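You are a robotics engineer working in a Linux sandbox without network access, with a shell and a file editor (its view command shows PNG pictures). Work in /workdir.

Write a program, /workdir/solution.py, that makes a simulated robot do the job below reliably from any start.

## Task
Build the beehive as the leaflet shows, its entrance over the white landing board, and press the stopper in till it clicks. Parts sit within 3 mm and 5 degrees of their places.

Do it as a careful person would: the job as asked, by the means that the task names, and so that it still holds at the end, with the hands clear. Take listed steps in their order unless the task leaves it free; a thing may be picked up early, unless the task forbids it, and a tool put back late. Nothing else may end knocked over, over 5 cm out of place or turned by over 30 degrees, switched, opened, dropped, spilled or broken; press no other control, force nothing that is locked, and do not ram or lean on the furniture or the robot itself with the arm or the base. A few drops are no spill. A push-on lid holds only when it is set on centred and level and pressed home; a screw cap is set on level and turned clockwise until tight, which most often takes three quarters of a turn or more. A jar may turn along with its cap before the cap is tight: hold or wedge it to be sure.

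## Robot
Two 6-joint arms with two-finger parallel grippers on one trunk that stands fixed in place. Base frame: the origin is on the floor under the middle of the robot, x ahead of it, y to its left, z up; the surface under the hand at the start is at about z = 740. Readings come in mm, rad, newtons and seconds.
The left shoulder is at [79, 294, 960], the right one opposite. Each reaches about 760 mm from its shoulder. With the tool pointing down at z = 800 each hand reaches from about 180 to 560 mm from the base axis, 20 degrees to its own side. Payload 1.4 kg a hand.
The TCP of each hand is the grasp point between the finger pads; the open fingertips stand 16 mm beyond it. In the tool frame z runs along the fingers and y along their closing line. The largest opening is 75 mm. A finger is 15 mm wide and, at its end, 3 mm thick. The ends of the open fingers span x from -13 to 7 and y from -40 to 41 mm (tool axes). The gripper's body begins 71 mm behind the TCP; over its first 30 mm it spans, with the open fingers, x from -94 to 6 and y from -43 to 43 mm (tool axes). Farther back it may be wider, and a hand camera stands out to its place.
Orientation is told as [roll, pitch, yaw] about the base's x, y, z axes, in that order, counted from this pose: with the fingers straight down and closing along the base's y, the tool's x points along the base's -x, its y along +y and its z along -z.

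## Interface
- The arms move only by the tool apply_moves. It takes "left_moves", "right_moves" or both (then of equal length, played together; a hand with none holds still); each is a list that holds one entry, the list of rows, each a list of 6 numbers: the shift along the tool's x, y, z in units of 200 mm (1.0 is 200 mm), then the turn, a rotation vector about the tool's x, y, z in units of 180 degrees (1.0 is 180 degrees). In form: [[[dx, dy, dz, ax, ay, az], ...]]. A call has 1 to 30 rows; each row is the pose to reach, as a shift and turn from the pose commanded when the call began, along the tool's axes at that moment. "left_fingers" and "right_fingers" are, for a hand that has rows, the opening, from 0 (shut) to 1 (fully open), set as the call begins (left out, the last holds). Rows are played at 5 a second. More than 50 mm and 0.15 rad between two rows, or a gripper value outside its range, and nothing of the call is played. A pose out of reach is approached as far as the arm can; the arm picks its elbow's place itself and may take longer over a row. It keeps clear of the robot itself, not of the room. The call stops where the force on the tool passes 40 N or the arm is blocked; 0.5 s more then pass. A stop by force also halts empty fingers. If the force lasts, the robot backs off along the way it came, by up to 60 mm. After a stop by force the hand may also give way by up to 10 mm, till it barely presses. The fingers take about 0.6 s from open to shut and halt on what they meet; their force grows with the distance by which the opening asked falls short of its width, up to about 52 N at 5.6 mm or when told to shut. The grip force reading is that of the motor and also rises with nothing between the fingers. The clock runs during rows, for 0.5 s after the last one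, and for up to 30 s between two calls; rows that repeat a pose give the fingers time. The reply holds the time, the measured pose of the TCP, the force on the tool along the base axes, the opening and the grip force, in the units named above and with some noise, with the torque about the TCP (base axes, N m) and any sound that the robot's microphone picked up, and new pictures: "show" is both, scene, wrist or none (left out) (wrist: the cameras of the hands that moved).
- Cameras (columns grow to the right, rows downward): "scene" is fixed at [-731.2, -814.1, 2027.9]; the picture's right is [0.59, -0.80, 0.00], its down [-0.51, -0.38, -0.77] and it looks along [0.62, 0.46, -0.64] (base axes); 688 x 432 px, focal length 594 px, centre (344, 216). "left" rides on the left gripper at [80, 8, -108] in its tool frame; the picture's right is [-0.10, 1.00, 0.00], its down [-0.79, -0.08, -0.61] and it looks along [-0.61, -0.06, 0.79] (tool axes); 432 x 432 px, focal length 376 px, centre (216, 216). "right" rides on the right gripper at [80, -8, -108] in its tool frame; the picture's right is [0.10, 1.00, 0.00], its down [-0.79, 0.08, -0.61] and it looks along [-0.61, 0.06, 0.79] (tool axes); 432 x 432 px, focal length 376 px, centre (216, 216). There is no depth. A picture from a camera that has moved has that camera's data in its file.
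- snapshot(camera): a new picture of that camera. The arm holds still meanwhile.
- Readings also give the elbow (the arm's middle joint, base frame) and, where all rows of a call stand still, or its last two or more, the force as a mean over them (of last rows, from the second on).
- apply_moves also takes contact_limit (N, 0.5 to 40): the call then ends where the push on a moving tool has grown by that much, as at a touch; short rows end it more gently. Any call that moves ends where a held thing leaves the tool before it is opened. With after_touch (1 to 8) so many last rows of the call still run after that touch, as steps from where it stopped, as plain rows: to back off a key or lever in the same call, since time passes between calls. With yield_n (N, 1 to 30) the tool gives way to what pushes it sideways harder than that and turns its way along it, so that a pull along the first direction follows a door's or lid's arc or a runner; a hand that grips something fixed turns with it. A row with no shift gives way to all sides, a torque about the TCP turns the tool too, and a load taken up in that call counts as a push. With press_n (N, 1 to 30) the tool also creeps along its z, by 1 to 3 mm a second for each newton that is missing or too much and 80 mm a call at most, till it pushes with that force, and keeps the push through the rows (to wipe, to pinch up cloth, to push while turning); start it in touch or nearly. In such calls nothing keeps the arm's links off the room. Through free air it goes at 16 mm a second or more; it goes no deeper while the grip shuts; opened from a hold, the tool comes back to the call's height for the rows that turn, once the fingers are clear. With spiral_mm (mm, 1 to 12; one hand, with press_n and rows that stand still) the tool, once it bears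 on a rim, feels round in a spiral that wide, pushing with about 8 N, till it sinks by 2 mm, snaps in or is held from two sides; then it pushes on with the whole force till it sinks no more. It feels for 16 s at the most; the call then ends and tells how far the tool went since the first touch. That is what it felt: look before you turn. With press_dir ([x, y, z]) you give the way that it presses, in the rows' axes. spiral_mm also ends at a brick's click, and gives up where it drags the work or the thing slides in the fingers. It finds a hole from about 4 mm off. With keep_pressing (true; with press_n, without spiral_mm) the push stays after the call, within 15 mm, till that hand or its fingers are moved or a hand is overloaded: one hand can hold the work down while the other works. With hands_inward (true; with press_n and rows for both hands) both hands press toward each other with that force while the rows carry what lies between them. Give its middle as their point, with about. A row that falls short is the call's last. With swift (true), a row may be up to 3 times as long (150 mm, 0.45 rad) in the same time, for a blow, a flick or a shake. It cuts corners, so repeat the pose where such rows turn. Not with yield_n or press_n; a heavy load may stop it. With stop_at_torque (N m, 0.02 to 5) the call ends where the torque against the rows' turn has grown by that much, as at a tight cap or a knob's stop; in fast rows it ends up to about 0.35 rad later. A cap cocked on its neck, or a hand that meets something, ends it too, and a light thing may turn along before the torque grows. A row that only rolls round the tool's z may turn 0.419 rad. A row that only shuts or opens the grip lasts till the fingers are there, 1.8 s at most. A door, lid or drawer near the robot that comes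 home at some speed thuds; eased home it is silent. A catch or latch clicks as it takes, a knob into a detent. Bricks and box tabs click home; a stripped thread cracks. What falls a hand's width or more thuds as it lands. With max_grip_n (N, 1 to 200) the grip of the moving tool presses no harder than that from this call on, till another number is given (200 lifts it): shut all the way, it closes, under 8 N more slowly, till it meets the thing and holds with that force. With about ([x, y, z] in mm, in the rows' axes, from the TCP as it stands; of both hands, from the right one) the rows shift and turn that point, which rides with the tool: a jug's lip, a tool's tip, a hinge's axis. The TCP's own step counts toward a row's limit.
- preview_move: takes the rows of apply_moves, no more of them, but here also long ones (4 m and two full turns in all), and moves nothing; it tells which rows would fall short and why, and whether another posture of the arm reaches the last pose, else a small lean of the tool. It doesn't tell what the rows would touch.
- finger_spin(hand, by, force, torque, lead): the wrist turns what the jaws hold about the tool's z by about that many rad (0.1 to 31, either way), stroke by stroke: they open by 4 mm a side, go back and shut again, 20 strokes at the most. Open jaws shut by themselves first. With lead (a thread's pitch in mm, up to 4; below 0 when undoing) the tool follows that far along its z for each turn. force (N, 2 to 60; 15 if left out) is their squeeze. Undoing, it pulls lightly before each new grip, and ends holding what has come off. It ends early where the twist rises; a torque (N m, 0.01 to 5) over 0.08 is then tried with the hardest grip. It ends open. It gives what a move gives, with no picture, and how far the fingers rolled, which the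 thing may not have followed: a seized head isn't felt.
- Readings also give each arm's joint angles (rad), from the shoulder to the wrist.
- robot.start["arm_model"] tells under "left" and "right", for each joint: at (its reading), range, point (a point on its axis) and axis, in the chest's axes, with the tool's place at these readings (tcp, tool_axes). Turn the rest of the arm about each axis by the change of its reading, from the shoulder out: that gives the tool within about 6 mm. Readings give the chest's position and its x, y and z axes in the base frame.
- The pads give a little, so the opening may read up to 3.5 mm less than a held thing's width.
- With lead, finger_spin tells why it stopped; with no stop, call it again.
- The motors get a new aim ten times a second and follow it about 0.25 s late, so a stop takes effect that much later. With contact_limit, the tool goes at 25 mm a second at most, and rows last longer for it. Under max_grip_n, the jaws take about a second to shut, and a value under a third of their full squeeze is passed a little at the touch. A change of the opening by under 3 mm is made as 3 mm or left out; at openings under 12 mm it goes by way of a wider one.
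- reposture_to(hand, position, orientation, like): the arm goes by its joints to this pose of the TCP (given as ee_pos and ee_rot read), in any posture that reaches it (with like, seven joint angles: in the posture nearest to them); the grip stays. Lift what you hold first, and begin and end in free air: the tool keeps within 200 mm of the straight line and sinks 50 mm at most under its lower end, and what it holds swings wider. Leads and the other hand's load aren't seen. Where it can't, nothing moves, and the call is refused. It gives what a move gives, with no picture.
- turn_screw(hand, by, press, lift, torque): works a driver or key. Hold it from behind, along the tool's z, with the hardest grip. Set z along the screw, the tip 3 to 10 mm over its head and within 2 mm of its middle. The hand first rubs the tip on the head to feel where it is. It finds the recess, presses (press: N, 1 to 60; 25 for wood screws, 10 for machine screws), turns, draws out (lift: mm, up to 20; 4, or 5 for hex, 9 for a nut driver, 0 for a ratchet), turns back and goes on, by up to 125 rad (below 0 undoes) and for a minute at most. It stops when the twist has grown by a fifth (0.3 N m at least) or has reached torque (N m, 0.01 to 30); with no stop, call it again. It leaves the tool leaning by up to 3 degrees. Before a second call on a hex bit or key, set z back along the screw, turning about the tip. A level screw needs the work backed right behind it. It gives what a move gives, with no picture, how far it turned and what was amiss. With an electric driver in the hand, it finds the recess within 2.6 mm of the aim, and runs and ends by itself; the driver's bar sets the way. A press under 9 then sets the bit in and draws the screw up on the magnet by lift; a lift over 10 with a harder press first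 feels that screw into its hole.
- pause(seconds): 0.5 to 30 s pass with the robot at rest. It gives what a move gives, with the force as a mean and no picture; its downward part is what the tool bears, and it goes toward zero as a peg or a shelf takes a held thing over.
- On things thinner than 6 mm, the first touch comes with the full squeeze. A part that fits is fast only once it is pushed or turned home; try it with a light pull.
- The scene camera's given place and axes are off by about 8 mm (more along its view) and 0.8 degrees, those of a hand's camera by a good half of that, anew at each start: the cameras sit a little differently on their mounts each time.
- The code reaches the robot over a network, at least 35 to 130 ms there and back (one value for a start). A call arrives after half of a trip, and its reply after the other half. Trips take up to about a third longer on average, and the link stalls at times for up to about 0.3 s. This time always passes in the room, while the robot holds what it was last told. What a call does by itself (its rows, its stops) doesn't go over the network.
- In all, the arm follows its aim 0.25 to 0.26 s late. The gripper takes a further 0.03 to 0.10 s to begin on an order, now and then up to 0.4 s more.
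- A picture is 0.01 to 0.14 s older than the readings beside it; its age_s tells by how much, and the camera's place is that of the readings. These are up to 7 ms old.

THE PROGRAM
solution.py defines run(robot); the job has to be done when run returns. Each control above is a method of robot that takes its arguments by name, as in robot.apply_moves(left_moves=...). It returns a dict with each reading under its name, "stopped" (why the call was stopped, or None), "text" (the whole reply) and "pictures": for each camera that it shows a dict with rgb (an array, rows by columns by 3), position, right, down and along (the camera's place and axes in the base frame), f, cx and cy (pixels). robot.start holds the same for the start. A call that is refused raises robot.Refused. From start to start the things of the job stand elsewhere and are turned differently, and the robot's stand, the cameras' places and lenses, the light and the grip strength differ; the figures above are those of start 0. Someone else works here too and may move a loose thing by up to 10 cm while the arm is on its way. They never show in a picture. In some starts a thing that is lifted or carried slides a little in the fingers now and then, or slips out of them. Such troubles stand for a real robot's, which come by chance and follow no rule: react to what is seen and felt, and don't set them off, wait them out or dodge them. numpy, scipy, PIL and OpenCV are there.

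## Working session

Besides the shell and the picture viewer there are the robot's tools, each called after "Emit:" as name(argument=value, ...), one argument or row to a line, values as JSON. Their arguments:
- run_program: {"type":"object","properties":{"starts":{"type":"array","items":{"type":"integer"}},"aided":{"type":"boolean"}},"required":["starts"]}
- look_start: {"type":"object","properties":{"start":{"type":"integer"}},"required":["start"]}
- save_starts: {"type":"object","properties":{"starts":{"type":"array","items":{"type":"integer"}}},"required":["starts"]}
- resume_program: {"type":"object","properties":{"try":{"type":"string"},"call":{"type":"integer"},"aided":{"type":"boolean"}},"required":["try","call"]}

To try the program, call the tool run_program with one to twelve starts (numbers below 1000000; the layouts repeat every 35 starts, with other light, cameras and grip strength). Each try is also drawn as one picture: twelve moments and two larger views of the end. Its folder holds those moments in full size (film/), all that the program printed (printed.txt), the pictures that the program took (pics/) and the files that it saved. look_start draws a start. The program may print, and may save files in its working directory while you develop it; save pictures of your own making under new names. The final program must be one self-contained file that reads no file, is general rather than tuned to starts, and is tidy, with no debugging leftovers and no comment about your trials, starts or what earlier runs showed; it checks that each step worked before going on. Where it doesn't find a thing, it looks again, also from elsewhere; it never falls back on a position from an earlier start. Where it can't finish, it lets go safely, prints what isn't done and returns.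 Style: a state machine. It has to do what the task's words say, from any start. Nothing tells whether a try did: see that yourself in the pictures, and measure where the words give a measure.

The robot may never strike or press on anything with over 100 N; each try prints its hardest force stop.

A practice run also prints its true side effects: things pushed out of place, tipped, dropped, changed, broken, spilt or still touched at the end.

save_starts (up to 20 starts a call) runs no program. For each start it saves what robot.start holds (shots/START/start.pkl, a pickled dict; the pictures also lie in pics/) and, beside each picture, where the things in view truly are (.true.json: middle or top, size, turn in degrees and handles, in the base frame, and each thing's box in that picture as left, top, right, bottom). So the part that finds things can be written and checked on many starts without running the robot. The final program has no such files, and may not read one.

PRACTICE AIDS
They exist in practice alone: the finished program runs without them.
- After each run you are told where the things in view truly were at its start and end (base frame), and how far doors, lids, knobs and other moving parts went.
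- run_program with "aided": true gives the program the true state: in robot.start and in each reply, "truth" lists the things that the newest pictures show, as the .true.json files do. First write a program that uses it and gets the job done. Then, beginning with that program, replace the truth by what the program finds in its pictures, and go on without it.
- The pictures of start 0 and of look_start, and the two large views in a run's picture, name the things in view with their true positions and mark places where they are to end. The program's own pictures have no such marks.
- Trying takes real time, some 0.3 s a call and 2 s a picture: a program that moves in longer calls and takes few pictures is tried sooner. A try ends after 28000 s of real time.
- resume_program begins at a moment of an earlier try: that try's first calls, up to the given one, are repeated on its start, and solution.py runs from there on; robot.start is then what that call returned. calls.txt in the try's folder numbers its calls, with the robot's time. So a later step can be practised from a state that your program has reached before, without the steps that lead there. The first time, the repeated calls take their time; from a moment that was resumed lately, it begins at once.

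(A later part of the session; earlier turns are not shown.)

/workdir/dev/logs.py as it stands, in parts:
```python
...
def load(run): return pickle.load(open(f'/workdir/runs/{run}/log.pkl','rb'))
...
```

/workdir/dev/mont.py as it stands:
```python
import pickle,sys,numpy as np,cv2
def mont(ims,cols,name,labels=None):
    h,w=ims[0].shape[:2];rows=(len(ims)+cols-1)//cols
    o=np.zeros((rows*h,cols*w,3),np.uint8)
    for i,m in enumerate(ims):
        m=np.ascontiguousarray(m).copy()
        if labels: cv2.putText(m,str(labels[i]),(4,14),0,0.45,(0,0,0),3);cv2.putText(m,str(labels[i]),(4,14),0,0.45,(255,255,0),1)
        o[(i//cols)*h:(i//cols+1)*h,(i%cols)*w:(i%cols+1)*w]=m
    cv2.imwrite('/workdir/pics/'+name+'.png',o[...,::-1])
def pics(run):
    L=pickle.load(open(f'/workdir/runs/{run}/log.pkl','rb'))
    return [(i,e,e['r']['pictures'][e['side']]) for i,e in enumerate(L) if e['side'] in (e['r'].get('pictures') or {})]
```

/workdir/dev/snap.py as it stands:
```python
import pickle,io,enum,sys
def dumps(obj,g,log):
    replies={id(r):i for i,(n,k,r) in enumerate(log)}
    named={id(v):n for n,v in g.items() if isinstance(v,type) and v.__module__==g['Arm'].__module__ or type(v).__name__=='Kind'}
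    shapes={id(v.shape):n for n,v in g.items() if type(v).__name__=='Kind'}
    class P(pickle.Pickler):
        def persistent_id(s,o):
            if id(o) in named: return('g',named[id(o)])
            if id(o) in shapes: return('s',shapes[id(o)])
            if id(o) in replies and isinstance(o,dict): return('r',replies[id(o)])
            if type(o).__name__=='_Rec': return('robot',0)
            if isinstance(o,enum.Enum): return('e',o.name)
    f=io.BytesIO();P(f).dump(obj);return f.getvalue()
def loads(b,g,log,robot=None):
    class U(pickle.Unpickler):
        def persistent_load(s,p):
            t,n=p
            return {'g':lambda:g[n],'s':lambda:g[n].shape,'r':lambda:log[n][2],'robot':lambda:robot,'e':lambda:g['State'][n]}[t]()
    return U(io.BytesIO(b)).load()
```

```bash
cd /workdir; cat dev/src/f_scene.py
```

```text
# ---------------------------------------------------------------- the scene

ON_TABLE = np.array([15, 15, 0.15, 0.001, 0.001, 0.15])
FIT_FREEDOM = np.diag(np.square([1, 1, 1, 0.015, 0.015, 0.015]))
GOOD_FIT, SURPRISE = 0.5, 30.0


class Thing(Body):
    """A thing of the scene. It lies on the table, rides in a hand or sits in the hive."""

    def __init__(self, belief, kind):
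        super().__init__(belief, None, np.eye(4), np.zeros(6))
        self.kind, self.shape = kind, kind.shape
        self.known = False
        self.votes = np.zeros(4)

    def facing_known(self):
        """Whether its marks have told its quarter turns apart."""
        return not self.kind.spots or self.votes[0] - self.votes[1::self.kind.turns].max() > 1.2


class View(Picture):
    """The newest picture of an arm's camera, with the state of the arm at that moment."""

    def __init__(self, arm):
        super().__init__(arm.reply["pictures"][arm.side])
        self.arm, self.camera = arm, arm.camera
        self.motors, self.sense, self.opening = arm.motors, arm.sense, arm.opening
        self.verdicts = {}

    def recall(self):
        self.arm.sense = self.sense
        self.arm.arrive(self.motors)

    def before(self, pose):
        return inv(self.camera.pose) @ pose

    def on_level(self, pixels, height):
        """Where the rays through pixels meet a level plane."""
        pose = self.camera.pose
        rays = self.rays(pixels) @ pose[:3, :3].T
        return pose[:3, 3] + rays * (height - pose[Z, 3]) / np.minimum(rays[..., Z:], -0.01)

    def agreement(self, shape, pose, paint, free):
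        """How much more of its paint lies on a shape than round it."""
        cover = self.silhouette(shape.hulls, pose)
        inner, outer = cover * free, (cv2.dilate(cover, np.ones((15, 15))) - cv2.dilate(cover, np.ones((5, 5)))) * free
        return (paint * inner).sum() / (inner.sum() + 20) - (paint * outer).sum() / (outer.sum() + 20)


class Scene:
    """What is known of the things on the table, kept up to date from the hands' pictures."""

    def __init__(self, robot):
        self.belief = Belief()
        self.arms = [Arm(robot, side, self.belief) for side in ("left", "right")]
        self.things = [Thing(self.belief, kind) for kind in (
            FLOOR, NEST, BROOD, HONEY, ROOF, LEAFLET, JAR, JAR, HOLDER, DIVIDER, SPOUT, CUP, CUP, STOPPER)]
        self.floor, self.large, self.leaflet, self.small = (
            self.things[0], self.things[:5], self.things[5], self.things[6:])
        self.table_tint = {}

    def known(self):
        return [thing for thing in self.things if thing.known]

    def other(self, arm):
        return self.arms[arm is self.arms[0]]

    def calibrate(self, arm, views):
        """Learn the table's colour in an arm's camera, and where the fingertips lie before it."""
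        self.table_tint[arm] = np.median([view.tint[:150] for view in views], axis=(0, 1, 2))
        for sides in ((-1, 1), (0,)):
            alike = [view for view in views if (view.opening > 30) == (len(sides) == 2)]
            half = np.mean([view.opening for view in alike]) / 2 + FINGERTIP[Y]
            tips = np.array([(FINGERTIP[X], side * half, FINGERTIP[Z]) for side in sides])
            pixels, pose = find_fingertips(alike, len(sides)), inv(arm.camera.local)
            miss = (pixels - alike[0].project(carry(pose, tips))).ravel()
            slope = alike[0].slopes(pose, np.repeat(tips, 2, axis=0), np.tile(np.eye(2), (len(sides), 1)))
            doubt = slope @ self.belief.doubt(arm.camera, arm) @ slope.T + 4 * np.eye(len(miss))
            if miss @ np.linalg.solve(doubt, miss) < SURPRISE:
                self.belief.absorb(arm.camera, arm, pose, slope.T @ slope / 2, slope.T @ miss / 2)

    def observe(self, arm, wanted=()):
        """Study the picture that an arm has just taken, and search it for the wanted things."""
        view = View(arm)
        self.mask_hands(view)
        things = [thing for thing in self.things if thing is not self.leaflet and (thing.known or thing in wanted)]
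        self.study(view, things)
        return view.verdicts

    def mask_hands(self, view):
        other = self.other(view.arm)
        view.block(hand_solids(view.opening), inv(view.camera.local), 4)
        centres, radii = arm_spheres(other.frames)
        view.block([centre + cuboid([-radius] * 3, [radius] * 3) for centre, radius in zip(centres, radii)],
                   view.before(np.eye(4)), 2)
        view.block(hand_solids(other.opening), view.before(other.pose), 6)

    def occluders(self, view, thing):
        poses = [(other.shape, view.before(other.pose)) for other in self.known() if other is not thing]
        return [(shape, pose) for shape, pose in poses if norm(pose[:2, 3]) < pose[Z, 3] + 2 * shape.radius()]

    def uncovered(self, view, thing):
        """The pixels that no hand and no other known thing covers."""
        cover = np.float32(view.blocked)
        for shape, pose in self.occluders(view, thing):
            cover += view.silhouette(shape.solids(), pose)
        return cv2.dilate(cover, np.ones((3, 3))) == 0

    def study(self, view, things, strictness=0.0):
        """Update things from a view, and note in the view which of them were found there."""
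        DEBUG > 1 and print('view', view.arm.side, view.arm.pose[:3, 3].round())
        for thing in sorted(things, key=lambda thing: (not thing.known, norm(view.before(thing.pose)[:3, 3]))):
            if view.verdicts.get(thing):
                continue
            seen = self.track(view, thing) if thing.known else None
            if seen is False and thing.parent is WORLD and thing is not self.leaflet:
                thing.known = False
            if not thing.known and thing is not self.leaflet and self.discover(view, thing, strictness):
                seen = True
            if seen:
                self.tell_facing(view, thing)
            view.verdicts[thing] = seen

    def track(self, view, thing):
        """Measure a thing near its expected pose: True if done, False if it isn't there, None if hidden."""
        shape, pose, others = thing.shape, view.before(thing.pose), self.occluders(view, thing)
        points = view.outline(shape, pose, others)[0]
        if len(points) < 14:
            return None
        doubt = self.belief.doubt(view.camera, thing)
        slope = view.slopes(pose, np.repeat(points, 2, axis=0), np.tile(np.eye(2), (len(points), 1)))
        blur = np.sqrt(((slope @ doubt) * slope).sum(1).mean())
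        share = len(points) / len(view.outline(shape, pose)[0])
        distance = carry(pose, points)[:, Z].mean()
        vague = blur * distance / view.focal > 3
        if share < max(0.4 * vague, min((distance - 200) / 300, 0.6)):
            return None
        sighting = Sighting(pose)
        if blur < 6 or not vague:
            sighting = view.fit(shape, pose, 4 * doubt + FIT_FREEDOM, others, 2 + 2 * blur)
        if sighting.quality < GOOD_FIT + 0.15:
            paint = view.paint(thing.kind.colour, self.table_tint[view.arm])
            offset, _ = view.match(shape, pose, int(min(20 + 3 * blur, 120)), paint)
            moved = doubt + np.diag(np.square(ON_TABLE * [1, 1, 1, 1, 1, 0])) / 9 * (not vague)
            second = view.fit(shape, view.shifted(pose, points.mean(0), moved, offset), 4 * doubt + 9 * FIT_FREEDOM, others)
            if (second.quality > sighting.quality + 0.08 and second.count > 0.6 * len(points)
                    and view.agreement(shape, second.pose, paint, self.uncovered(view, thing)) > 0.2):
                sighting = second
        DEBUG > 1 and print('   track', thing.kind.name, 'blur %.1f share %.2f q %.2f n %d' % (blur, share, sighting.quality, sighting.count), round(self.surprise(view, thing, sighting)) if sighting.count else '')
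        if sighting.quality < GOOD_FIT:
            return False if share > 0.45 and sighting.quality < 0.4 else None
        if self.surprise(view, thing, sighting) > SURPRISE:
            if share < 0.2 or sighting.quality < GOOD_FIT + 0.15:
                return None
            if thing.parent is view.arm or norm(carry(sighting.pose, points) - carry(pose, points), axis=1).mean() > 3:
                self.unsettle(thing)
        trust = min(1, 12 / (self.surprise(view, thing, sighting) + 1))
        self.belief.absorb(view.camera, thing, sighting.pose, trust * sighting.info, trust * sighting.pull)
        return True

    def surprise(self, view, thing, sighting):
        """The squared distance, in standard deviations, between a sighting and what was expected."""
        prior = inv(self.belief.doubt(view.camera, thing) + 0.01 * FIT_FREEDOM)
        gap = as_step(inv(view.before(thing.pose)) @ sighting.pose)
        step = np.linalg.solve(prior + sighting.info, sighting.info @ gap + sighting.pull)
        return step @ prior @ step + (step - gap) @ sighting.info @ (step - gap)

    def unsettle(self, thing):
        """Allow for a thing having moved since it was last seen."""
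        if thing.parent is WORLD:
            self.belief.loosen(thing, [8, 8, 0, 0, 0, 0.1])
        else:
            self.belief.loosen(thing, [2, 2, 2, 0.04, 0.04, 0.04])
        if isinstance(thing.parent, Thing):
            self.unsettle(self.floor)

    def take(self, arm, thing, grip):
        """The fingers have shut on a thing: it rides with them, drawn flat between their pads."""
        self.belief.rehang(thing, arm)
        self.belief.loosen(thing, [1.0, 3.0, 1.0, 0.04, 0.02, 0.04], arm.pose)
        closing, pad = grip[:3, Y], grip[:3, 3]
        level = np.cross(closing, AXES[Z])
        slopes = np.array([np.r_[closing, np.cross(pad, closing)] / 0.6, np.r_[0, 0, 0, level] / 0.015,
                           np.r_[0, 0, 0, AXES[Z]] / 0.01 * bool(thing.kind.turns)])
        self.belief.absorb(arm, thing, inv(grip), slopes.T @ slopes, np.zeros(6))
        arm.load = thing

    def discover(self, view, thing, strictness):
        """Look for a thing anywhere in a view, beginning with the patches of its colour."""
        shape, middle = thing.shape, thing.shape.bounds().mean(0)
        free, others = self.uncovered(view, thing), self.occluders(view, thing)
        paint = view.paint(thing.kind.colour, self.table_tint[view.arm]) * free
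        _, _, stats, centres = cv2.connectedComponentsWithStats(np.uint8(cv2.GaussianBlur(paint, (0, 0), 2.5) > 0.3))
        finds = []
        for patch in np.argsort(-stats[1:, cv2.CC_STAT_AREA])[:10] + 1:
            place = view.on_level(centres[patch], TABLE + middle[Z])
            area = view.silhouette(shape.hulls, view.before(shift(place - middle))).sum() + 1
            if not (in_work_area(place) and 0.2 < stats[patch, cv2.CC_STAT_AREA] / area < 2.2):
                continue
            self.belief.restart(thing, shift(place - middle), ON_TABLE)
            for pose in self.likely_poses(view, thing, paint, int(0.5 * area ** 0.5) + 4):
                self.lay_down(view, thing, pose)
                doubt = self.belief.doubt(view.camera, thing)
                sighting = view.fit(shape, pose, doubt, others, 2.5 + area ** 0.5 / 30)
                if sighting.quality > 0.35:
                    sighting = view.fit(shape, sighting.pose, doubt, others, 4)
                share = sighting.count / (len(view.outline(shape, sighting.pose)[0]) + 1)
                agreement = view.agreement(shape, sighting.pose, paint, free)
                self.lay_down(view, thing, sighting.pose)
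                DEBUG > 1 and print('     try', thing.kind.name, place.round(), 'q %.2f share %.2f agree %.2f' % (sighting.quality, share, agreement), round(self.surprise(view, thing, sighting)) if sighting.count else '')
                if (sighting.quality > 0.58 + strictness and share > 0.5 + strictness and agreement > 0.25
                        and self.surprise(view, thing, sighting) < SURPRISE):
                    finds.append((sighting.quality + 0.3 * agreement, sighting))
        if not finds:
            return False
        sighting = max(finds, key=lambda find: find[0])[1]
        self.lay_down(view, thing, sighting.pose)
        self.belief.absorb(view.camera, thing, sighting.pose, sighting.info, sighting.pull)
        thing.known, thing.votes = True, np.zeros(4)
        return True

    def lay_down(self, view, thing, seen):
        """Start a thing afresh on the table, where it looks most like a pose before the camera."""
        middle = thing.shape.bounds().mean(0)
        place = view.on_level(view.project(carry(seen, middle[None])[0]), TABLE + middle[Z])
        self.belief.restart(thing, shift(place) @ turn(Z, heading(view.camera.pose @ seen)) @ shift(-middle), ON_TABLE)

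    def likely_poses(self, view, thing, paint, reach):
        """The few turns and distances of a thing that match the picture best."""
        middle, turns, trials = thing.shape.bounds().mean(0), thing.kind.turns, []
        pose, doubt = view.before(thing.pose), self.belief.doubt(view.camera, thing)
        doubt[5], doubt[:, 5] = 0, 0
        step = 2 * doubt[Z, Z] ** 0.5
        for deeper in (-step, 0, step) if step * reach > pose[Z, 3] else (0,):
            placed = view.shifted(pose, middle, doubt, [0, 0, deeper])
            for yaw in np.arange(0, 2 * np.pi / turns, rad(10)) if turns else [0.0]:
                spin = shift(middle) @ turn(Z, yaw) @ shift(-middle)
                trials.append((*view.match(thing.shape, placed @ spin, reach, paint), placed, spin))
        return [view.shifted(placed, middle, doubt, offset) @ spin
                for offset, _, placed, spin in sorted(trials, key=lambda trial: -trial[1])[:4]]

    def tell_facing(self, view, thing):
        """Weigh the quarter turns of a loose square thing by the marks in view."""
        if not thing.kind.spots or thing.parent is not WORLD:
            return
        others = self.occluders(view, thing)
        for quarter in range(4):
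            pose = view.before(thing.pose @ turn(Z, quarter * np.pi / 2))
            for spot in thing.kind.spots:
                hidden = thing.shape.hides(inv(pose)[:3, 3], spot[1:], 0.5).any()
                if not hidden and view.shows(carry(pose, spot), others).all():
                    thing.votes[quarter] += view.stands_out(spot, pose)
        DEBUG > 1 and print('   votes', thing.kind.name, thing.votes)
        quarter = int(thing.votes.argmax())
        self.belief.reframe(thing, turn(Z, quarter * np.pi / 2))
        thing.votes = np.roll(thing.votes, -quarter)

    def find_leaflet(self, views):
        """Find the line where the white sheet stands on the table."""
        rims = []
        for view in views:
            view.recall()
            white = view.paint(LEAFLET.colour, self.table_tint[view.arm]) * self.uncovered(view, self.leaflet) > 0.5
            white = cv2.morphologyEx(np.uint8(white), cv2.MORPH_OPEN, np.ones((3, 3)))
            rims += [view.on_level(rim[:, 0], TABLE)[:, :2]
                     for rim in cv2.findContours(white, cv2.RETR_EXTERNAL, cv2.CHAIN_APPROX_NONE)[0]
                     if cv2.contourArea(cv2.convexHull(rim)) > 4000]
        points = np.vstack(rims + [np.zeros((0, 2))])
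        points = points[in_work_area(points)]
        trials = []
        for yaw in rad(np.arange(-135, -45, 0.5)) if len(points) else ():
            across, behind = (points @ turn(Z, yaw)[:2, :2]).T
            front = np.percentile(behind, 3)
            foot = across[abs(behind - front) < 5]
            trials.append((len(foot), turn(Z, yaw) @ shift([np.percentile(foot, [0.5, 99.5]).mean(), front, TABLE])))
        if trials:
            pose = max(trials, key=lambda trial: trial[0])[1]
            self.belief.restart(self.leaflet, pose @ turn(X, -LEAFLET_LEAN), np.zeros(6))
            self.leaflet.known = True

    def digest_survey(self, views):
        """Work through the survey's pictures: large things first, as they show the arms' errors best."""
        for arm in self.arms:
            self.calibrate(arm, [view for view in views if view.arm is arm])
        for view in views:
            view.recall()
            self.mask_hands(view)
        for things, strictness in ((self.large, 0.15), (self.large, 0.0), (self.small, 0.15), (self.small, 0.0)):
            if things is self.small and not self.leaflet.known:
                self.find_leaflet(views)
            for view in views:
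                view.recall()
                self.study(view, things, strictness)

DEBUG = False
```

```bash
cd /workdir; cat dev/src/g_planner.py
```

```text
# ---------------------------------------------------------------- planning

TILTS = rad(np.array([-24, -16, -8, 0, 7, 14, 21, 28, 35, 42]))
PAD = np.array([-1.0, 0.0, 8.0])
HOVER = 55.0
OPEN_GAP, RELEASE_GAP = 18.0, 9.0
TRAVEL_ROOM = 28.0
LEG_COST = 3.0
STAGING_SPOTS = np.array([(x, y, TABLE) for x in range(230, 560, 25) for y in range(-400, 620, 25)], float)


def grips_of(kind):
    """The tool's poses, in a part's frame, for each hold and tilt, and what speaks against each."""
    poses, penalties = [], []
    for (place, bearing, penalty), tilt in itertools.product(kind.holds, TILTS):
        ahead = PAD[Z] * np.sin(tilt) - PAD[X] * np.cos(tilt)
        drop = 16 * np.cos(tilt) + max(7 * np.sin(tilt), -5 * np.sin(tilt))
        poses.append(shift(place) @ turn(Z, bearing) @ tool_pose([-ahead, 0, drop], 0, tilt))
        penalties.append(penalty + (tilt / rad(28)) ** 2)
    return np.array(poses), np.array(penalties)


@dataclass
class Leg:
    """One carry of a part: to its seat, or else to a free place on the table."""
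    arm: Arm
    grip: np.ndarray        # the tool's pose in the part's frame
    base: Thing             # the part that takes it, or WORLD
    place: np.ndarray       # its pose in that frame

    def goal(self):
        return self.place if self.base is WORLD else self.base.pose @ self.place


class Planner:
    """Chooses arms, grips, viewpoints and paths that keep clear of everything known."""

    def __init__(self, scene):
        self.scene = scene

    def obstacles(self, but=None):
        return [(TRUNK, np.eye(4))] + [(thing.shape, thing.pose) for thing in self.scene.known() if thing is not but]

    def clearance(self, arm, joints, opening, obstacles, load=None):
        """The free room round an arm, its hand and its load in each of many postures."""
        frames = chain(arm.parent.pose, joints)
        hand = hand_points(opening)
        if load is not None:
            hand = np.vstack([hand, np.c_[carry(load.local, load.shape.points[::2]), np.zeros(len(load.shape.points[::2]))]])
        centres, radii = arm_spheres(frames)
        points = np.concatenate([centres[:, 3:], carry(frames[-1], hand[:, :3])], 1)
        radii = np.r_[radii[3:], hand[:, 3]]
        room = np.minimum(points[..., Z] - TABLE, 100 + radii)
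        for shape, pose in obstacles:
            corners = carry(pose, cuboid(*shape.bounds()))
            near = np.all((points > corners.min(0) - 80) & (points < corners.max(0) + 80), axis=-1)
            if near.any():
                room[near] = np.minimum(room[near], shape.distance(carry(inv(pose), points[near])))
        return (room - radii).min(1)

    def rate(self, arm, thing, pose, gap, ways):
        """For each grip, the cost of having a part at a pose in this hand, and the best spin for it."""
        kind = thing.kind
        grips, penalties = grips_of(kind)
        tools = shift(ways)[:, None, None] @ (pose @ kind.spins()[:, None] @ grips)
        joints = arm.solve(tools)
        margin = arm.margin(joints).min(0)
        fits = margin > 0.06
        room = np.full(margin.shape, -1.0)
        if fits.any():
            obstacles = self.obstacles(thing) + [(thing.shape, pose)]
            room[fits] = self.clearance(arm, joints[:, fits].reshape(-1, 6), kind.width + gap,
                                        obstacles).reshape(len(ways), -1).min(0)
        cost = (penalties / 2 + 2 * np.maximum(1 - margin / 0.3, 0) ** 2 + 0.05 * joints[0, ..., 5] ** 2
                + 0.3 * joints[0, ..., 4] ** 2 + np.where(room > 0, 0, 6 - room))
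        cost[~fits | (room < -2.5)] = np.inf
        return cost.min(0), cost.argmin(0)

    def site(self, thing, pose, gap, way_in=None):
        """The costs and spins of a part's grips at a pose, for both arms."""
        ways = [np.zeros(3), (0, 0, HOVER / 2), (0, 0, HOVER)]
        if way_in is not None:
            ways += [way_in, way_in + (0, 0, 30)]
        ratings = [self.rate(arm, thing, pose, gap, np.array(ways)) for arm in self.scene.arms]
        return np.array([cost for cost, _ in ratings]), np.array([spin for _, spin in ratings])

    def staging_poses(self, thing):
        """Poses on the table, well apart from one another, where a part could be put down."""
        room = np.min([shape.distance(carry(inv(pose), STAGING_SPOTS + (0, 0, 12)))
                       for shape, pose in self.obstacles(thing)], axis=0) - thing.shape.radius()
        room -= 30 * (norm(STAGING_SPOTS - self.scene.floor.pose[:3, 3], axis=1) < 150 + thing.shape.radius())
        spots = []
        for spot in STAGING_SPOTS[np.argsort(abs(STAGING_SPOTS[:, Y]) / 4 - np.minimum(room, 60))]:
            free = room[np.all(STAGING_SPOTS == spot, axis=1)][0] > 18
            if free and len(spots) < 10 and all(norm(spot - other) > 60 for other in spots):
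                spots.append(spot)
        yaws = np.arange(0, 2 * np.pi / thing.kind.turns, rad(30)) if thing.kind.turns else [0.0]
        return [shift(spot) @ turn(Z, yaw) for spot in spots for yaw in yaws]

    def first_leg(self, thing, base, seat, avoid):
        """The first carry on the cheapest way of a part to its seat, and that way's cost."""
        kind, goal = thing.kind, base.pose @ seat
        way_in = -(kind.depth + 8) * goal[:3, :3] @ kind.entry
        sites = [self.site(thing, thing.pose, OPEN_GAP), self.site(thing, goal, RELEASE_GAP, way_in)]
        for hand, grip in avoid:
            sites[0][0][hand, grip] += 1.5
        stops = []
        if (sites[0][0] + sites[1][0]).min() > LEG_COST + 0.5:
            stops = self.staging_poses(thing)
            sites += [self.site(thing, pose, OPEN_GAP) for pose in stops]
        costs = np.array([cost for cost, _ in sites])
        costs[1] *= 1.5
        legs = (costs[:, None] + costs).min((2, 3)) + LEG_COST
        rest = np.where(np.arange(len(sites)) == 1, 0, np.inf)
        for _ in range(2):
            rest = np.minimum(rest, (legs + rest).min(1))
        stop = 1 + int((legs[0] + rest)[1:].argmin())
        total = legs[0, stop] + rest[stop]
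        if not np.isfinite(total):
            return None, total, None
        choice = np.unravel_index((costs[0] + costs[stop]).argmin(), costs[0].shape)
        spin_here, spin_there = (kind.spins()[sites[k][1][choice]] for k in (0, stop))
        place = (seat if stop == 1 else stops[stop - 2]) @ spin_there @ inv(spin_here)
        leg = Leg(self.scene.arms[choice[0]], spin_here @ grips_of(kind)[0][choice[1]], base if stop == 1 else WORLD, place)
        return leg, total, choice

    def path(self, arm, goal, opening):
        """Joint angles from where an arm stands to a goal: up as far as needed, across, and down."""
        ends = to_polar(np.array([arm.joints, goal]))
        obstacles, best = self.obstacles(arm.load), (-np.inf, None)
        for rise, pull in itertools.product((-400, 0, 25, 50, 80, 120, 160, 210, 260), (0, 70, 140)):
            high = ends.copy()
            high[:, 2] = np.minimum(np.maximum(ends[:, 2], ends[:, 2].max() + rise), np.maximum(ends[:, 2], 330))
            high[:, 1] = np.minimum(high[:, 1], np.sqrt(np.maximum(512 ** 2 - high[:, 2] ** 2, high[:, 1] ** 2 * (high[:, 2] == ends[:, 2]))))
            middle = high.mean(0) - (0, pull, 0, 0, 0, 0)
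            corners = np.array([ends[0], high[0], middle, high[1], ends[1]])
            lengths = norm(np.diff(corners, axis=0) * (450, 1, 1, 250, 250, 120), axis=1) + 1e-6
            along = np.linspace(0, lengths.sum(), int(lengths.sum() / 14) + 3)
            polar = np.array([np.interp(along, np.r_[0, np.cumsum(lengths)], column) for column in corners.T]).T
            joints = np.clip(from_polar(polar), JOINT_LOW + 0.03 + arm.errors[0], JOINT_HIGH - 0.03 + arm.errors[0])
            room = self.clearance(arm, joints, opening, obstacles, arm.load)
            needed = np.minimum(np.minimum(room[0] + np.maximum(0.4 * along - 10, -1),
                                           room[-1] + np.maximum(0.4 * along[::-1] - 10, -1)), TRAVEL_ROOM)
            merit = np.minimum(room - needed, 0).min() - 0.002 * lengths.sum()
            if merit > best[0]:
                best = (merit, joints)
            if np.all(room >= needed):
                break
        DEBUG and best[0] < -5 and print('  tight path %.1f' % best[0])
        return best[1]

    def viewpoint(self, arms, target, distance, merit=None, tried=()):
        """An arm and its joint angles that bring a place into the free upper part of its picture."""
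        choices = []
        for arm in arms:
            ahead = carry(arm.camera.local, distance * unit(np.array([[0, -0.2, 1]])))[0]
            tools = np.array([tool_pose(target, bearing, tilt) @ shift(-ahead) for tilt in rad([-20, -5, 10, 25, 40])
                              for bearing in rad(np.arange(0, 360, 15))])
            joints = arm.solve(tools)
            tools, joints = tools[arm.margin(joints) > 0.08], joints[arm.margin(joints) > 0.08]
            rooms = self.clearance(arm, joints, FULL_OPENING, self.obstacles(arm.load), arm.load) if len(joints) else []
            for tool, posture, room in zip(tools, joints, rooms):
                eye = (tool @ arm.camera.local)[:3, 3]
                cost = (0.3 * norm(posture - arm.joints) + lean(tool @ DOWN) + max(25 - room, 0) / 5
                        + sum(2 * np.exp(-norm(eye - other) / 60) for other in tried) - (merit(eye) if merit else 0))
                if room > 8:
                    choices.append((cost, arm, posture))
        return min(choices, key=lambda choice: choice[0])[1:] if choices else (None, None)
```

```bash
cd /workdir; cat dev/src/h_task.py dev/harness.py; cat dev/show.sh dev/ed.py dev/env.py dev/t_plan.py
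```

```text
# ---------------------------------------------------------------- the job

# Where each hand looks over the table: x, y, z, bearing, tilt in degrees. The first is its place of rest.
SURVEY = {
    "left": ((215, 520, 985, 0.2, 0), (320, 540, 1005, 0.15, 8), (370, 340, 1005, 0, 8),
             (235, 340, 985, 0, -3), (235, 110, 985, -0.1, -3), (350, 110, 1005, -0.1, 8)),
    "right": ((225, -430, 985, 0, -2), (370, -430, 1005, 0, 8), (370, -250, 1005, 0, 8),
              (235, -250, 985, 0, -3), (225, -80, 985, 0.15, -2), (330, -70, 1005, 0.1, 8)),
}
MOST_CARRIES, MOST_SEARCHES = 4, 3
# Offsets of the tries to find a seat's mouth: along the camera's view, where it is least sure, and across.
FEELS = np.array([(0, 0), (0, 0), (-1.7, 0), (1.7, 0), (0, 1.5), (0, -1.5), (-3.2, 0), (3.2, 0)])
SEAT_PLAY = np.array([0.6, 0.6, 0.15, 0.002, 0.002, 0.007])


class State(enum.Enum):
    SURVEY = "survey"
    CHOOSE = "choose"
    FIND = "find"
    EXAMINE = "examine"
    APPROACH = "approach"
    GRASP = "grasp"
    CARRY = "carry"
    ALIGN = "align"
    INSERT = "insert"
    RELEASE = "release"
    CHECK = "check"
    PRESS = "press"
    FINISH = "finish"


class Builder:
    """The state machine. Each state is a method that returns the next one."""

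    def __init__(self, robot):
        self.robot = robot
        self.scene = Scene(robot)
        self.belief, self.planner = self.scene.belief, Planner(self.scene)
        self.seated = [self.scene.floor]
        self.part = self.leg = None
        self.begin_step()

    def run(self, state=State.SURVEY):
        while state is not None:
            DEBUG and TRACE(self, state)
            state = getattr(self, state.value)()

    def begin_step(self):
        self.carries = self.searches = self.insertions = 0
        self.grips_tried, self.eyes_tried = [], []

    @property
    def step(self):
        """The kind of part that is next, the thing that takes it, and its seat there."""
        kind, base, place = ASSEMBLY[len(self.seated) - 1]
        return kind, next(thing for thing in self.seated if thing.kind is base), shift(place)

    # ---- moves

    @staticmethod
    def post(arm, number):
        *place, bearing, tilt = SURVEY[arm.side][number]
        return solve_joints(arm.root, tool_pose(place, bearing, rad(tilt))) + arm.errors[0]

    def travel(self, arm, joints, opening=None, show=False):
        """Take an arm anywhere, with the other one out of the way."""
        other = self.scene.other(arm)
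        if norm(other.joints - self.post(other, 0)) > 0.2:
            other.follow(self.planner.path(other, self.post(other, 0), other.opening))
            other.rest()
        widest = max(arm.opening, opening or 0)
        for _ in range(2):
            if arm.follow(self.planner.path(arm, joints, widest), 0.7 if arm.load else 1.0, opening=opening, show=show):
                return True
            if arm.load and not self.holding():
                break
        return False

    def line(self, arm, tool, count=12):
        """Joint angles along the straight way from where the tool is to a pose."""
        step = as_step(inv(arm.pose) @ tool)
        path = arm.solve(np.array([arm.pose @ as_pose(share * step) for share in np.linspace(0, 1, count + 1)[1:]]))
        return np.clip(path, JOINT_LOW + 0.02 + arm.errors[0], JOINT_HIGH - 0.02 + arm.errors[0])

    def look(self, arm, wanted=()):
        if arm.side not in arm.reply["pictures"]:
            arm.play([arm.aim], show=True)
        return self.scene.observe(arm, wanted) if arm.side in arm.reply["pictures"] else {}

    def look_at(self, thing, distance, merit=None, arms=None):
        """Look at where a thing is, or was, from a side not yet tried."""
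        target = carry(thing.pose, thing.shape.bounds()).mean(0)
        arm, joints = self.planner.viewpoint(arms or self.scene.arms, target, distance, merit, self.eyes_tried)
        if arm is None:
            return None
        self.travel(arm, joints, None if arm.load else FULL_OPENING, show=True)
        self.eyes_tried.append(arm.camera.pose[:3, 3])
        return self.look(arm, [thing]).get(thing)

    def holding(self):
        return abs(self.leg.arm.opening - self.part.kind.width + 1) < 5

    def misplacement(self, goal):
        """The part's shift and turn from a pose, leaving out a turn that makes no difference."""
        gap = inv(goal) @ self.part.pose
        turns = self.part.kind.turns
        spare = np.round(heading(gap) * turns / (2 * np.pi)) * 2 * np.pi / turns if turns else heading(gap)
        return as_step(gap @ turn(Z, -spare))

    def tool_for(self, back):
        """The tool's pose that holds the part so far back from its goal."""
        entry = np.array(self.part.kind.entry if self.leg.base else (0, 0, -1))
        return self.leg.goal() @ shift(-back * entry) @ inv(self.part.local)

    # ---- states

    def survey(self):
        views = []
        for arm in self.scene.arms[::-1]:
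            for number, post in enumerate(SURVEY[arm.side]):
                if self.travel(arm, self.post(arm, number), FULL_OPENING if post[-1] > 5 else 0, show=True):
                    views.append(View(arm))
        present = [(arm.motors, arm.sense) for arm in self.scene.arms]
        self.scene.digest_survey(views)
        for arm, (motors, arm.sense) in zip(self.scene.arms, present):
            arm.arrive(motors)
        return State.CHOOSE

    def choose(self):
        """Pick the next part and plan how to carry it."""
        if len(self.seated) > len(ASSEMBLY) or self.carries >= MOST_CARRIES:
            return State.FINISH
        kind, base, seat = self.step
        parts = [thing for thing in self.scene.things if thing.kind is kind and thing not in self.seated]
        for self.part in (self.scene.floor, max(parts, key=lambda thing: thing.known)):
            if not self.part.known:
                return State.FIND
            if not self.part.facing_known():
                return State.EXAMINE
        self.leg, cost, choice = self.planner.first_leg(self.part, base, seat, self.grips_tried)
        if self.leg is None:
            return State.FINISH
        DEBUG and print('  plan', self.leg.arm.side, 'cost %.1f' % cost, 'tilt %.0f' % np.degrees(TILTS[choice[1] % len(TILTS)]), 'hold', choice[1] // len(TILTS), 'to', 'seat' if self.leg.base else self.leg.place[:2, 3])
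        self.choice = choice
        self.carries += 1
        return State.APPROACH

    def find(self):
        """Look round where the part last was, then over the whole table."""
        self.searches += 1
        if self.searches > MOST_SEARCHES:
            return State.FINISH
        if self.part.pose[Z, 3] > 0 and (self.look_at(self.part, 300) or self.look_at(self.part, 330)):
            return State.CHOOSE
        for arm in sorted(self.scene.arms, key=lambda arm: (arm.hand > 0) == (self.part in self.scene.small)):
            for number in range(len(SURVEY[arm.side])):
                aside = np.array([0.15, 0, 0, 0, 0, 0]) * (-1) ** self.searches
                self.travel(arm, self.post(arm, number) + aside, FULL_OPENING * (self.searches % 2), show=True)
                if self.look(arm, [self.part]).get(self.part):
                    return State.CHOOSE
        return State.CHOOSE

    def examine(self):
        """Look at a part from where its pegs and its ends show."""
        def ends_on(eye):
            return 3 * abs(unit(carry(inv(self.part.pose), eye[None])[0])[Y])

        if len(self.eyes_tried) > 8:
            return State.FINISH
        self.look_at(self.part, 260, ends_on)
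        return State.CHOOSE

    def approach(self):
        """Bring the open fingers round the part, looking at it twice on the way."""
        arm, part, grip = self.leg.arm, self.part, self.leg.grip
        before = part.pose
        self.travel(arm, arm.solve(lift(HOVER) @ part.pose @ grip), part.kind.width + OPEN_GAP, show=True)
        for height in (part.shape.bounds()[1, Z] - grip[Z, 3] + 24, 0):
            seen = self.look(arm).get(part)
            moved = as_step(inv(before) @ part.pose)
            DEBUG and print('  seen', seen, moved)
            if not part.known or norm(moved[:3]) > 12 or part.kind.turns and abs(moved[5]) > 0.2:
                return State.CHOOSE
            if not part.kind.turns:
                self.belief.reframe(part, turn(Z, -moved[5]))
            path = self.line(arm, lift(height) @ part.pose @ grip)
            arm.follow(path, 0.35)
            for _ in range(3):
                arm.settle(path[-1], show=height > 0)
                if height or norm(arm.pose[:3, 3] - (part.pose @ grip)[:3, 3]) < 2.2:
                    break
        return State.GRASP

    def grasp(self):
        """Shut the fingers, lift the part and see how it lies in them."""
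        arm, part = self.leg.arm, self.part
        DEBUG and print('  off grip', as_step(inv(part.pose @ self.leg.grip) @ arm.pose) * D6)
        arm.set_fingers(0)
        if not self.holding():
            self.grips_tried.append(self.choice)
            arm.set_fingers(part.kind.width + OPEN_GAP)
            arm.follow(self.line(arm, lift(HOVER) @ arm.pose), 0.4, show=True)
            self.scene.unsettle(part)
            self.look(arm)
            return State.CHOOSE
        self.scene.take(arm, part, self.leg.grip)
        local = part.local
        arm.follow(self.line(arm, lift(35) @ arm.pose), 0.3, show=True)
        seen = self.look(arm).get(part)
        DEBUG and print('  in hand', seen, arm.opening, as_step(part.local @ inv(local)) * D6, np.sqrt(np.diag(self.belief.doubt(arm.camera, part))) * D6)
        self.insertions = 0
        return State.CARRY

    def lost_part(self):
        """The part has left the fingers: it has to be found again."""
        arm = self.leg.arm
        self.belief.rehang(self.part, WORLD)
        self.part.local[Z, 3] = TABLE
        arm.load, self.part.known = None, False
        return State.CHOOSE

    def carry(self):
        arm = self.leg.arm
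        depth = self.part.kind.depth if self.leg.base else 0
        if self.holding():
            self.travel(arm, arm.solve(lift(30) @ self.tool_for(depth + 8)), show=True)
        if not self.holding():
            return self.lost_part()
        self.look(arm)
        return State.ALIGN if self.scene.floor.known else State.FINISH

    def align(self):
        """Hold the part just short of its seat, and measure it and the hive in one picture."""
        arm, kind = self.leg.arm, self.part.kind
        back = kind.depth + 4 if self.leg.base else 6
        arm.follow(self.line(arm, self.tool_for(back)), 0.3)
        for _ in range(3 if self.leg.base else 1):
            joints = arm.solve(self.tool_for(back))
            arm.settle(joints, show=True)
            if not self.holding():
                return self.lost_part()
            seen = self.look(arm)
            error = self.misplacement(self.leg.goal())
            DEBUG and print('  align', seen.get(self.part), seen.get(self.leg.base), error * D6, '+-', np.sqrt(np.diag(self.belief.doubt(self.leg.base, self.part)))[:3], TRUTH(self))
            if norm(np.cross(error[:3], kind.entry)) < 2.5 and norm(error[3:]) < 0.02:
                break
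        return State.INSERT

    def ease(self, back, force, aside=np.zeros(3), hold=6, **options):
        """Take the part to so far back from its goal with rocking joints, and then push it on."""
        arm = self.leg.arm
        way = self.leg.goal()[:3, :3] @ (self.part.kind.entry if self.leg.base else (0, 0, -1))
        tool = shift(aside) @ self.tool_for(back)
        path = self.line(arm, tool, 3 + int(norm(tool[:3, 3] - arm.pose[:3, 3]) / 3))
        pushes = np.r_[np.zeros(len(path)), np.minimum(np.arange(1, hold + 4) / hold, 1)]
        arm.sway(np.vstack([path, [path[-1]] * (hold + 3)]), [1.7] * (len(path) + hold) + [1.3, 0.8, 0],
                 np.outer(pushes, force * way), **options)

    def insert(self):
        """Feel for the seat's mouth with a light push; once the part is in it, take it home."""
        arm, kind = self.leg.arm, self.part.kind
        if self.leg.base is WORLD:
            self.ease(-1, 2 + 10 * kind.mass, hold=2)
            return State.RELEASE
        force = 4.0 if kind.entry[Z] else 2.0
        way = self.leg.goal()[:3, :3] @ kind.entry
        across = unit(np.cross(way, arm.pose[:3, 3] - arm.camera.pose[:3, 3]))
        self.ease(kind.depth - 3, force, FEELS[self.insertions] @ np.array([np.cross(across, way), across]))
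        error = self.misplacement(self.leg.goal())
        DEBUG and print('  mouth', error * D6, arm.reply[arm.side + '_ft_force'], TRUTH(self))
        if not self.holding():
            return self.lost_part()
        self.insertions += 1
        if -error[:3] @ kind.entry < kind.depth - 3:
            self.ease(0, force + 10 * kind.mass, hold=3, show=True)
            self.look(arm)
            error = self.misplacement(self.leg.goal())
            DEBUG and print('  home', error * D6, TRUTH(self))
            if kind is STOPPER:
                return State.PRESS
            if -error[:3] @ kind.entry < 3:
                return State.RELEASE
        return State.ALIGN if self.insertions < 8 else State.RELEASE

    def release(self):
        arm, part = self.leg.arm, self.part
        motors = arm.motors
        self.belief.rehang(part, self.leg.base)
        arm.load = None
        arm.arrive(motors)
        arm.sway([arm.joints] * 4, [1.2, 1.0, 0.6, 0])
        arm.set_fingers(part.kind.width + RELEASE_GAP)
        if self.leg.base:
            self.belief.loosen(part, [1, 1, 1.5, 0.02, 0.02, 0.02])
        else:
            self.belief.restart(part, shift([*part.pose[:2, 3], TABLE]) @ turn(Z, heading(part.pose)), ON_TABLE / [5, 5, 1, 1, 1, 3])
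        arm.follow(self.line(arm, lift(HOVER) @ arm.pose), 0.35, show=True)
        self.look(arm)
        return State.CHECK if self.leg.base else State.CHOOSE

    def check(self):
        """Measure the released part against its seat."""
        kind = self.part.kind
        error = self.misplacement(self.leg.goal())
        DEBUG and print('  check', error * D6, TRUTH(self))
        if kind is not SPOUT:
            if error[Z] > 3.5 or norm(error[:2]) > 4 or norm(error[3:]) * self.part.shape.radius() > 5:
                return State.CHOOSE
            self.belief.absorb(self.leg.base, self.part, self.part.local @ inv(as_pose(error)), np.diag(SEAT_PLAY ** -2), np.zeros(6))
        self.seated.append(self.part)
        self.begin_step()
        return State.CHOOSE

    def press(self):
        arm = self.leg.arm
        joints = arm.joints
        for force in (8, 12, 16, 20, 24, 28, 32):
            arm.sway([joints] * 6, [1.0] * 5 + [0], np.outer(np.linspace(force - 4, force + 3, 6).clip(0, force), (0, 0, -1)), show=True)
            DEBUG and print('  press', force, self.misplacement(self.leg.goal()) * D6, (arm.joints - joints) * 1000, arm.reply[arm.side + '_ft_force'], TRUTH(self))
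            if 'click' in arm.reply['text']:
                break
        arm.sway([joints] * 8, [0] * 8, np.outer(np.linspace(force, 2, 8), (0, 0, -1)))
        return State.RELEASE

    def finish(self):
        for arm in self.scene.arms:
            self.travel(arm, self.post(arm, 0))
        for kind, _, _ in ASSEMBLY[len(self.seated) - 1:]:
            print("Not done:", kind.name, "is not in place.")
        return None


def run(robot):
    Builder(robot).run()


# ---------------------------------------------------------------- DEV HARNESS
import pickle as _pk, time as _tm, traceback as _tb, sys as _sys, os as _os, glob as _gl
_sys.path.insert(0, '/workdir/dev')
import snap as _snap
np.set_printoptions(precision=1, suppress=True, linewidth=200)
D6 = np.array([1, 1, 1, 57.3, 57.3, 57.3])
class _Rec:
    def __init__(s, robot):
        s.r = robot; s.start = robot.start; s.Refused = robot.Refused; s.log = [('start', {}, robot.start)]; s.truth = {}; s._note(robot.start); s.snaps = {}; s.b = None
    def _note(s, r):
        got = {}
        for t in r.get('truth') or []: got.setdefault(t['name'], []).append(t)
        s.truth.update(got); s.fresh = got; s.clock = r.get('clock')
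    def __getattr__(s, n):
        def f(**k):
            try: r = getattr(s.r, n)(**k)
            except s.Refused as e:
                s.log.append((n, k, str(e))); print('   REFUSED', e); raise
            s.log.append((n, k, r)); s._note(r)
            t = [l for l in r['text'].split('\n') if not l.startswith(('left', 'right', 'chest', 'clock')) and l.strip()]
            if r.get('stopped') or t: print('   NOTE call', len(s.log) - 1, r['stopped'], str(t)[:200])
            return r
        return f
_observe = Scene.observe
def _obs(self, arm, *a, **k):
    if REC.b is not None: REC.snaps['look', len(REC.log) - 1] = _snap.dumps((REC.b, arm, a), globals(), REC.log)
    return _observe(self, arm, *a, **k)
Scene.observe = _obs
def _resume(robot):
    if not robot.start['clock']: return None
    for d in open('/workdir/dev/resume.txt').read().split():
        d = '/workdir/runs/' + d; log = _pk.load(open(d + '/log.pkl', 'rb')); snaps = _pk.load(open(d + '/snaps.pkl', 'rb'))
        c = [(abs(log[i][2]['clock'] - robot.start['clock']) + sum(norm(np.subtract(log[i][2][s + '_ee_pos'], robot.start[s + '_ee_pos'])) for s in ('left', 'right')), i) for k, i in snaps if k == 'state']
        e, i = min(c)
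        if e < 12:
            print('resumed', d, i, round(e, 1)); REC.log[:] = log[:i + 1]
            for n, k, r in REC.log: isinstance(r, dict) and REC._note(r)
            return _snap.loads(snaps['state', i], globals(), REC.log, REC)
    raise Exception('no snapshot')
def run(robot):
    global REC
    REC = _Rec(robot); out = _sys.stdout; _sys.stdout = open('out.txt', 'w', buffering=1); t = _tm.time()
    try:
        got = _resume(robot)
        if got: got[0].run(got[1])
        else: Builder(REC).run()
    except Exception: _tb.print_exc(file=_sys.stdout)
    print('real', round(_tm.time() - t), 'cpu', round(_tm.process_time()), 'sim', REC.clock, 'calls', len(REC.log), 'pics', sum(len(r.get('pictures') or {}) for n, k, r in REC.log if isinstance(r, dict)))
    _sys.stdout = out; _pk.dump(REC.log, open('log.pkl', 'wb')); _pk.dump(REC.snaps, open('snaps.pkl', 'wb'))
    print(''.join(open('out.txt').readlines()[-2:])[-200:])

DEBUG = 1
def TRACE(b, state):
    REC.b = b; i = len(REC.log) - 1
    if ('state', i) not in REC.snaps: REC.snaps['state', i] = _snap.dumps((b, state), globals(), REC.log)
    print('%s #%d t=%.0f %s' % (state.name, i, REC.clock, b.part.kind.name if b.part and state.name == 'APPROACH' else ''))
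    if len(REC.log) > 900: raise Exception('too long')
def TRUTH(b):
    try:
        ts = REC.fresh.get(b.part.kind.name); base = REC.truth[b.leg.base.kind.name][0]
        t = min(ts, key=lambda t: norm(np.subtract(t['centre'], b.part.pose[:3, 3])))
        def P(t): return shift(np.r_[t['centre'][:2], t['centre'][2] - t['size'][2] / 2]) @ turn(Z, rad(t['yaw'])) @ shift([0, {'hive floor': 15, 'entrance spout': 1}.get(t['name'], 0), 0])
        Pb = P(base); Pb = min((Pb @ turn(Z, k * np.pi) for k in (0, 1)), key=lambda p: norm(p[:3, :3] - b.leg.base.pose[:3, :3]))
        return '| true %s yaw %d tilt %s' % ((inv(b.leg.place) @ inv(Pb) @ P(t))[:3, 3].round(1), (t['yaw'] - base['yaw'] + 90) % 180 - 90, t.get('tilt'))
    except Exception as e: return ''
#!/bin/sh
# compact log: state lines folded onto the following detail lines
awk '/^[A-Z]+ #/{ if($1=="APPROACH"){printf "\n== %s\n",$0} else if($1=="FIND"||$1=="EXAMINE"||$1=="FINISH"||$1=="PRESS") printf "%s %s\n",$1,$2; else tag=$2; next} {gsub(/  +/," "); gsub(/\[ /,"["); gsub(/ \]/,"]"); printf "%s%s\n",tag,$0; tag=""}' /workdir/runs/$1/out.txt
def sub(f,a,b,n=1):
    f='/workdir/dev/src/'+f+'.py';s=open(f).read();assert s.count(a)>=1,(f,a);open(f,'w').write(s.replace(a,b) if n==0 else s.replace(a,b,n))
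def between(f,a,b,new):
    f='/workdir/dev/src/'+f+'.py';s=open(f).read();i=s.index(a);j=s.index(b,i) if b else len(s);open(f,'w').write(s[:i]+new+s[j:])
import sys,glob,os;sys.path.insert(0,'/workdir/dev')
for _f in sorted(glob.glob('/workdir/dev/src/*.py')): exec(compile(open(_f).read(),_f,'exec'))
from logs import *
import json
np.set_printoptions(precision=2,suppress=True,linewidth=170)
KINDS={k.name:k for k in(FLOOR,NEST,BROOD,HONEY,ROOF,DIVIDER,SPOUT,CUP,STOPPER,HOLDER,JAR)};KINDS['sealed honey jar']=JAR
def truepose(t):
    off={'hive floor':15,'entrance spout':0.5}.get(t['name'],0)
    return shift(np.r_[t['centre'][:2],t['foot_top_z'][0]])@turn(Z,rad(t['yaw']))@shift([0,off,0])
def draw(pic,items,z=2,mask=True):
    im=np.clip(pic.rgb,0,255).astype(np.uint8)
    if mask: im[pic.blocked]=im[pic.blocked]//2+np.uint8([60,0,60])
    im=cv2.resize(im,None,fx=z,fy=z,interpolation=cv2.INTER_CUBIC)
    for k,(sh,X_) in enumerate(items):
        for u in pic.outline(sh,X_,[o for j,o in enumerate(items) if j!=k])[1]: cv2.circle(im,tuple(((u+0.5)*z*16-8).round().astype(int)),int(8*z),(0,255,255),-1,cv2.LINE_AA,4)
    return im
import snap,functools
D6=np.array([1,1,1,57.3,57.3,57.3])
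@functools.lru_cache(3)
def rundata(run): return load(run),pickle.load(open(f'/workdir/runs/{run}/snaps.pkl','rb'))
def snapshot(run,kind,i):
    L,S=rundata(run);return snap.loads(S[kind,i],globals(),L)
from env import *
import env,time
class R: pass
L=load('011_start1');r=R();r.start=L[0][2]
for s in map(int,sys.argv[1:]):
    sc=Scene(r);pl=Planner(sc);truth={}
    for f in glob.glob(f'/workdir/shots/{s}/pics/*.true.json'):
        j=json.load(open(f));j=j if isinstance(j,list) else j['things']
        for t in j:
            l=truth.setdefault(t['name'],[])
            if not any(norm(np.subtract(t['centre'],u['centre']))<3 for u in l): l.append(t)
    for th in sc.things:
        l=truth.get({'honey jar':'sealed honey jar'}.get(th.kind.name,th.kind.name))
        if not l: continue
        t=l.pop();th.known=True
        if th is sc.leaflet: th.local=shift(np.r_[t['centre'][:2],740])@turn(Z,rad(t['yaw']))@shift([0,-88,0])@turn(X,-LEAFLET_LEAN)
        else: th.local=shift(np.r_[t['centre'][:2],740])@turn(Z,rad(t['yaw']))@shift([0,{'hive floor':15}.get(t['name'],0),0])
    seated=[sc.floor];out=[];t0=time.process_time()
    for kind,base,place in ASSEMBLY:
        base=next(t for t in seated if t.kind is base);ps=[t for t in sc.things if t.kind is kind and t.known and t not in seated]
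        if not ps: continue
        p=ps[0];txt=kind.name.split()[-1 if 'box' not in kind.name else 0][:3]+':'
        for leg_i in range(4):
            leg,cost,ch=pl.first_leg(p,base,shift(place),[])
            if leg is None: txt+='FAIL';break
            txt+='%s%.0f'%(leg.arm.side[0].upper(),np.degrees(TILTS[ch[1]%len(TILTS)]))+('(%.0f)'%cost if leg_i==0 and cost-3*(2-bool(leg.base))>3 else '');p.local=leg.goal()
            if leg.base: break
        p.local=base.pose@shift(place);seated.append(p);out.append(txt)
    print(s,' '.join(out),'%.0fs'%(time.process_time()-t0))
```

```bash
cd /workdir/dev; ls ../runs; cat > /tmp/a.py <<'E'
from env import *
L=load('015_start5')
for i,(n,k,r) in enumerate(L):
    if isinstance(r,dict) and 'reach' in r['text']:
        print(i,[l[:300] for l in r['text'].split('\n') if 'reach' in l], r['left_ee_pos'], r['left_ee_rot'], r['left_joint angles'], len(k['left_moves'][0]))
        p=L[i-1][2];print('  before',p['left_ee_pos'],p['left_ee_rot'],p['right_ee_pos'])
E
PYTHONPATH=. python3 /tmp/a.py; cat logs.py | head -30; cat ../tools_sum.py; cat ../runs/015_start5/printed.txt | tail -5; ls ../runs/015_start5
```

```text
002_start1
004_start0
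005_start9
006_start9
007_start9
008_start9
009_start0
009_start11
009_start16
009_start2
009_start21
009_start26
009_start4
009_start7
010_start9
011_start1
011_start12
011_start13
011_start18
011_start19
011_start28
011_start33
011_start6
012_start6
013_start9
014_start15
014_start5
015_start13
015_start15
015_start30
015_start5
016_start30
import pickle,glob,numpy as np,cv2
from mont import mont
def load(run): return pickle.load(open(f'/workdir/runs/{run}/log.pkl','rb'))
def shots(L,scene=False):
    return [(i,s,r,p) for i,(n,k,r) in enumerate(L) if isinstance(r,dict) for s,p in (r.get('pictures') or {}).items() if scene or s!='scene']
if __name__=='__main__':
    import sys
    run=sys.argv[1];S=shots(load(run));a,b=(int(x) for x in sys.argv[2:4]) if len(sys.argv)>3 else (0,9999)
    S=[s for s in S if a<=s[0]<=b];z=int(sys.argv[4]) if len(sys.argv)>4 else 288
    S=S[:(2000//z)*4]
    mont([cv2.resize(p['rgb'],(z,z),interpolation=cv2.INTER_AREA) for i,s,r,p in S],min(len(S),int(sys.argv[5]) if len(sys.argv)>5 else 1800//z),'m',[f'{i}{s[0]}' for i,s,r,p in S])
import json,pickle,numpy as np
names=['hive floor','yellow nest box','green brood box','blue honey box','red hive roof','brood divider','entrance spout','feeder cup','vent stopper','stopper holder','leaflet']
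allr={n:[] for n in names}
for s in range(40):
    th={}
    for c in ['scene','left','right']:
        for t in json.load(open(f'shots/{s}/pics/000_{c}.true.json'))['things']:
            th[(t['name'],tuple(t['centre']))]=t
    o=f'{s:2d} '
    for n in names:
        l=[t for k,t in th.items() if k[0]==n]
        for t in l:
            o+=f"{n.split()[-1][:2] if n.split()[0] not in('yellow','green','blue') else n[0].upper()}({t['centre'][0]:.0f},{t['centre'][1]:.0f},{t['yaw']:.0f}) "
            allr[n].append(t['centre']+t['size']+[t['tilt']])
    print(o)
for n in names:
    a=np.array(allr[n]);print(n,len(a),a.min(0),a.max(0))
Refused: row 1 steps farther than a row can; nothing moved
real 955 cpu 30 sim 555.4 calls 244 pics 112

calls.txt
film
film.png
log.pkl
out.txt
pics
printed.txt
snaps.pkl
solution.pyTraceback (most recent call last):
  File "/tmp/a.py", line 1, in <module>
    from env import *
  File "/workdir/dev/env.py", line 2, in <module>
    for _f in sorted(glob.glob('/workdir/dev/src/*.py')): exec(compile(open(_f).read(),_f,'exec'))
                                                          ~~~~^^^^^^^^^^^^^^^^^^^^^^^^^^^^^^^^^^^^
  File "/workdir/dev/src/a_geometry.py", line 12, in <module>
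    import cv2
ModuleNotFoundError: No module named 'cv2'
```

```bash
cd /workdir/dev; cp /tmp/a.py t_a.py; python3 t_a.py
```

```text
18 ["left hand out of reach, approached as far as the arm can: row 12 (row 12: the arm would meet the robot's body; short by 5.0 mm and 0.07 rad)"] [249.3, 289.9, 879.1] [-0.229, -0.291, 0.557] [-0.117, -0.466, 0.0, 2.599, 0.649, 1.484, 0.422] 16
  before [326.0, 249.1, 928.9] [-0.021, 0.121, 1.871] [227.1, -431.8, 989.1]
19 ["left hand out of reach, approached as far as the arm can: row 1 (row 1: the arm would meet the robot's body; short by 4.0 mm and 0.07 rad)"] [249.3, 289.8, 879.1] [-0.231, -0.291, 0.557] [-0.117, -0.466, 0.0, 2.599, 0.649, 1.484, 0.422] 5
  before [249.3, 289.9, 879.1] [-0.229, -0.291, 0.557] [227.0, -431.8, 989.2]
```

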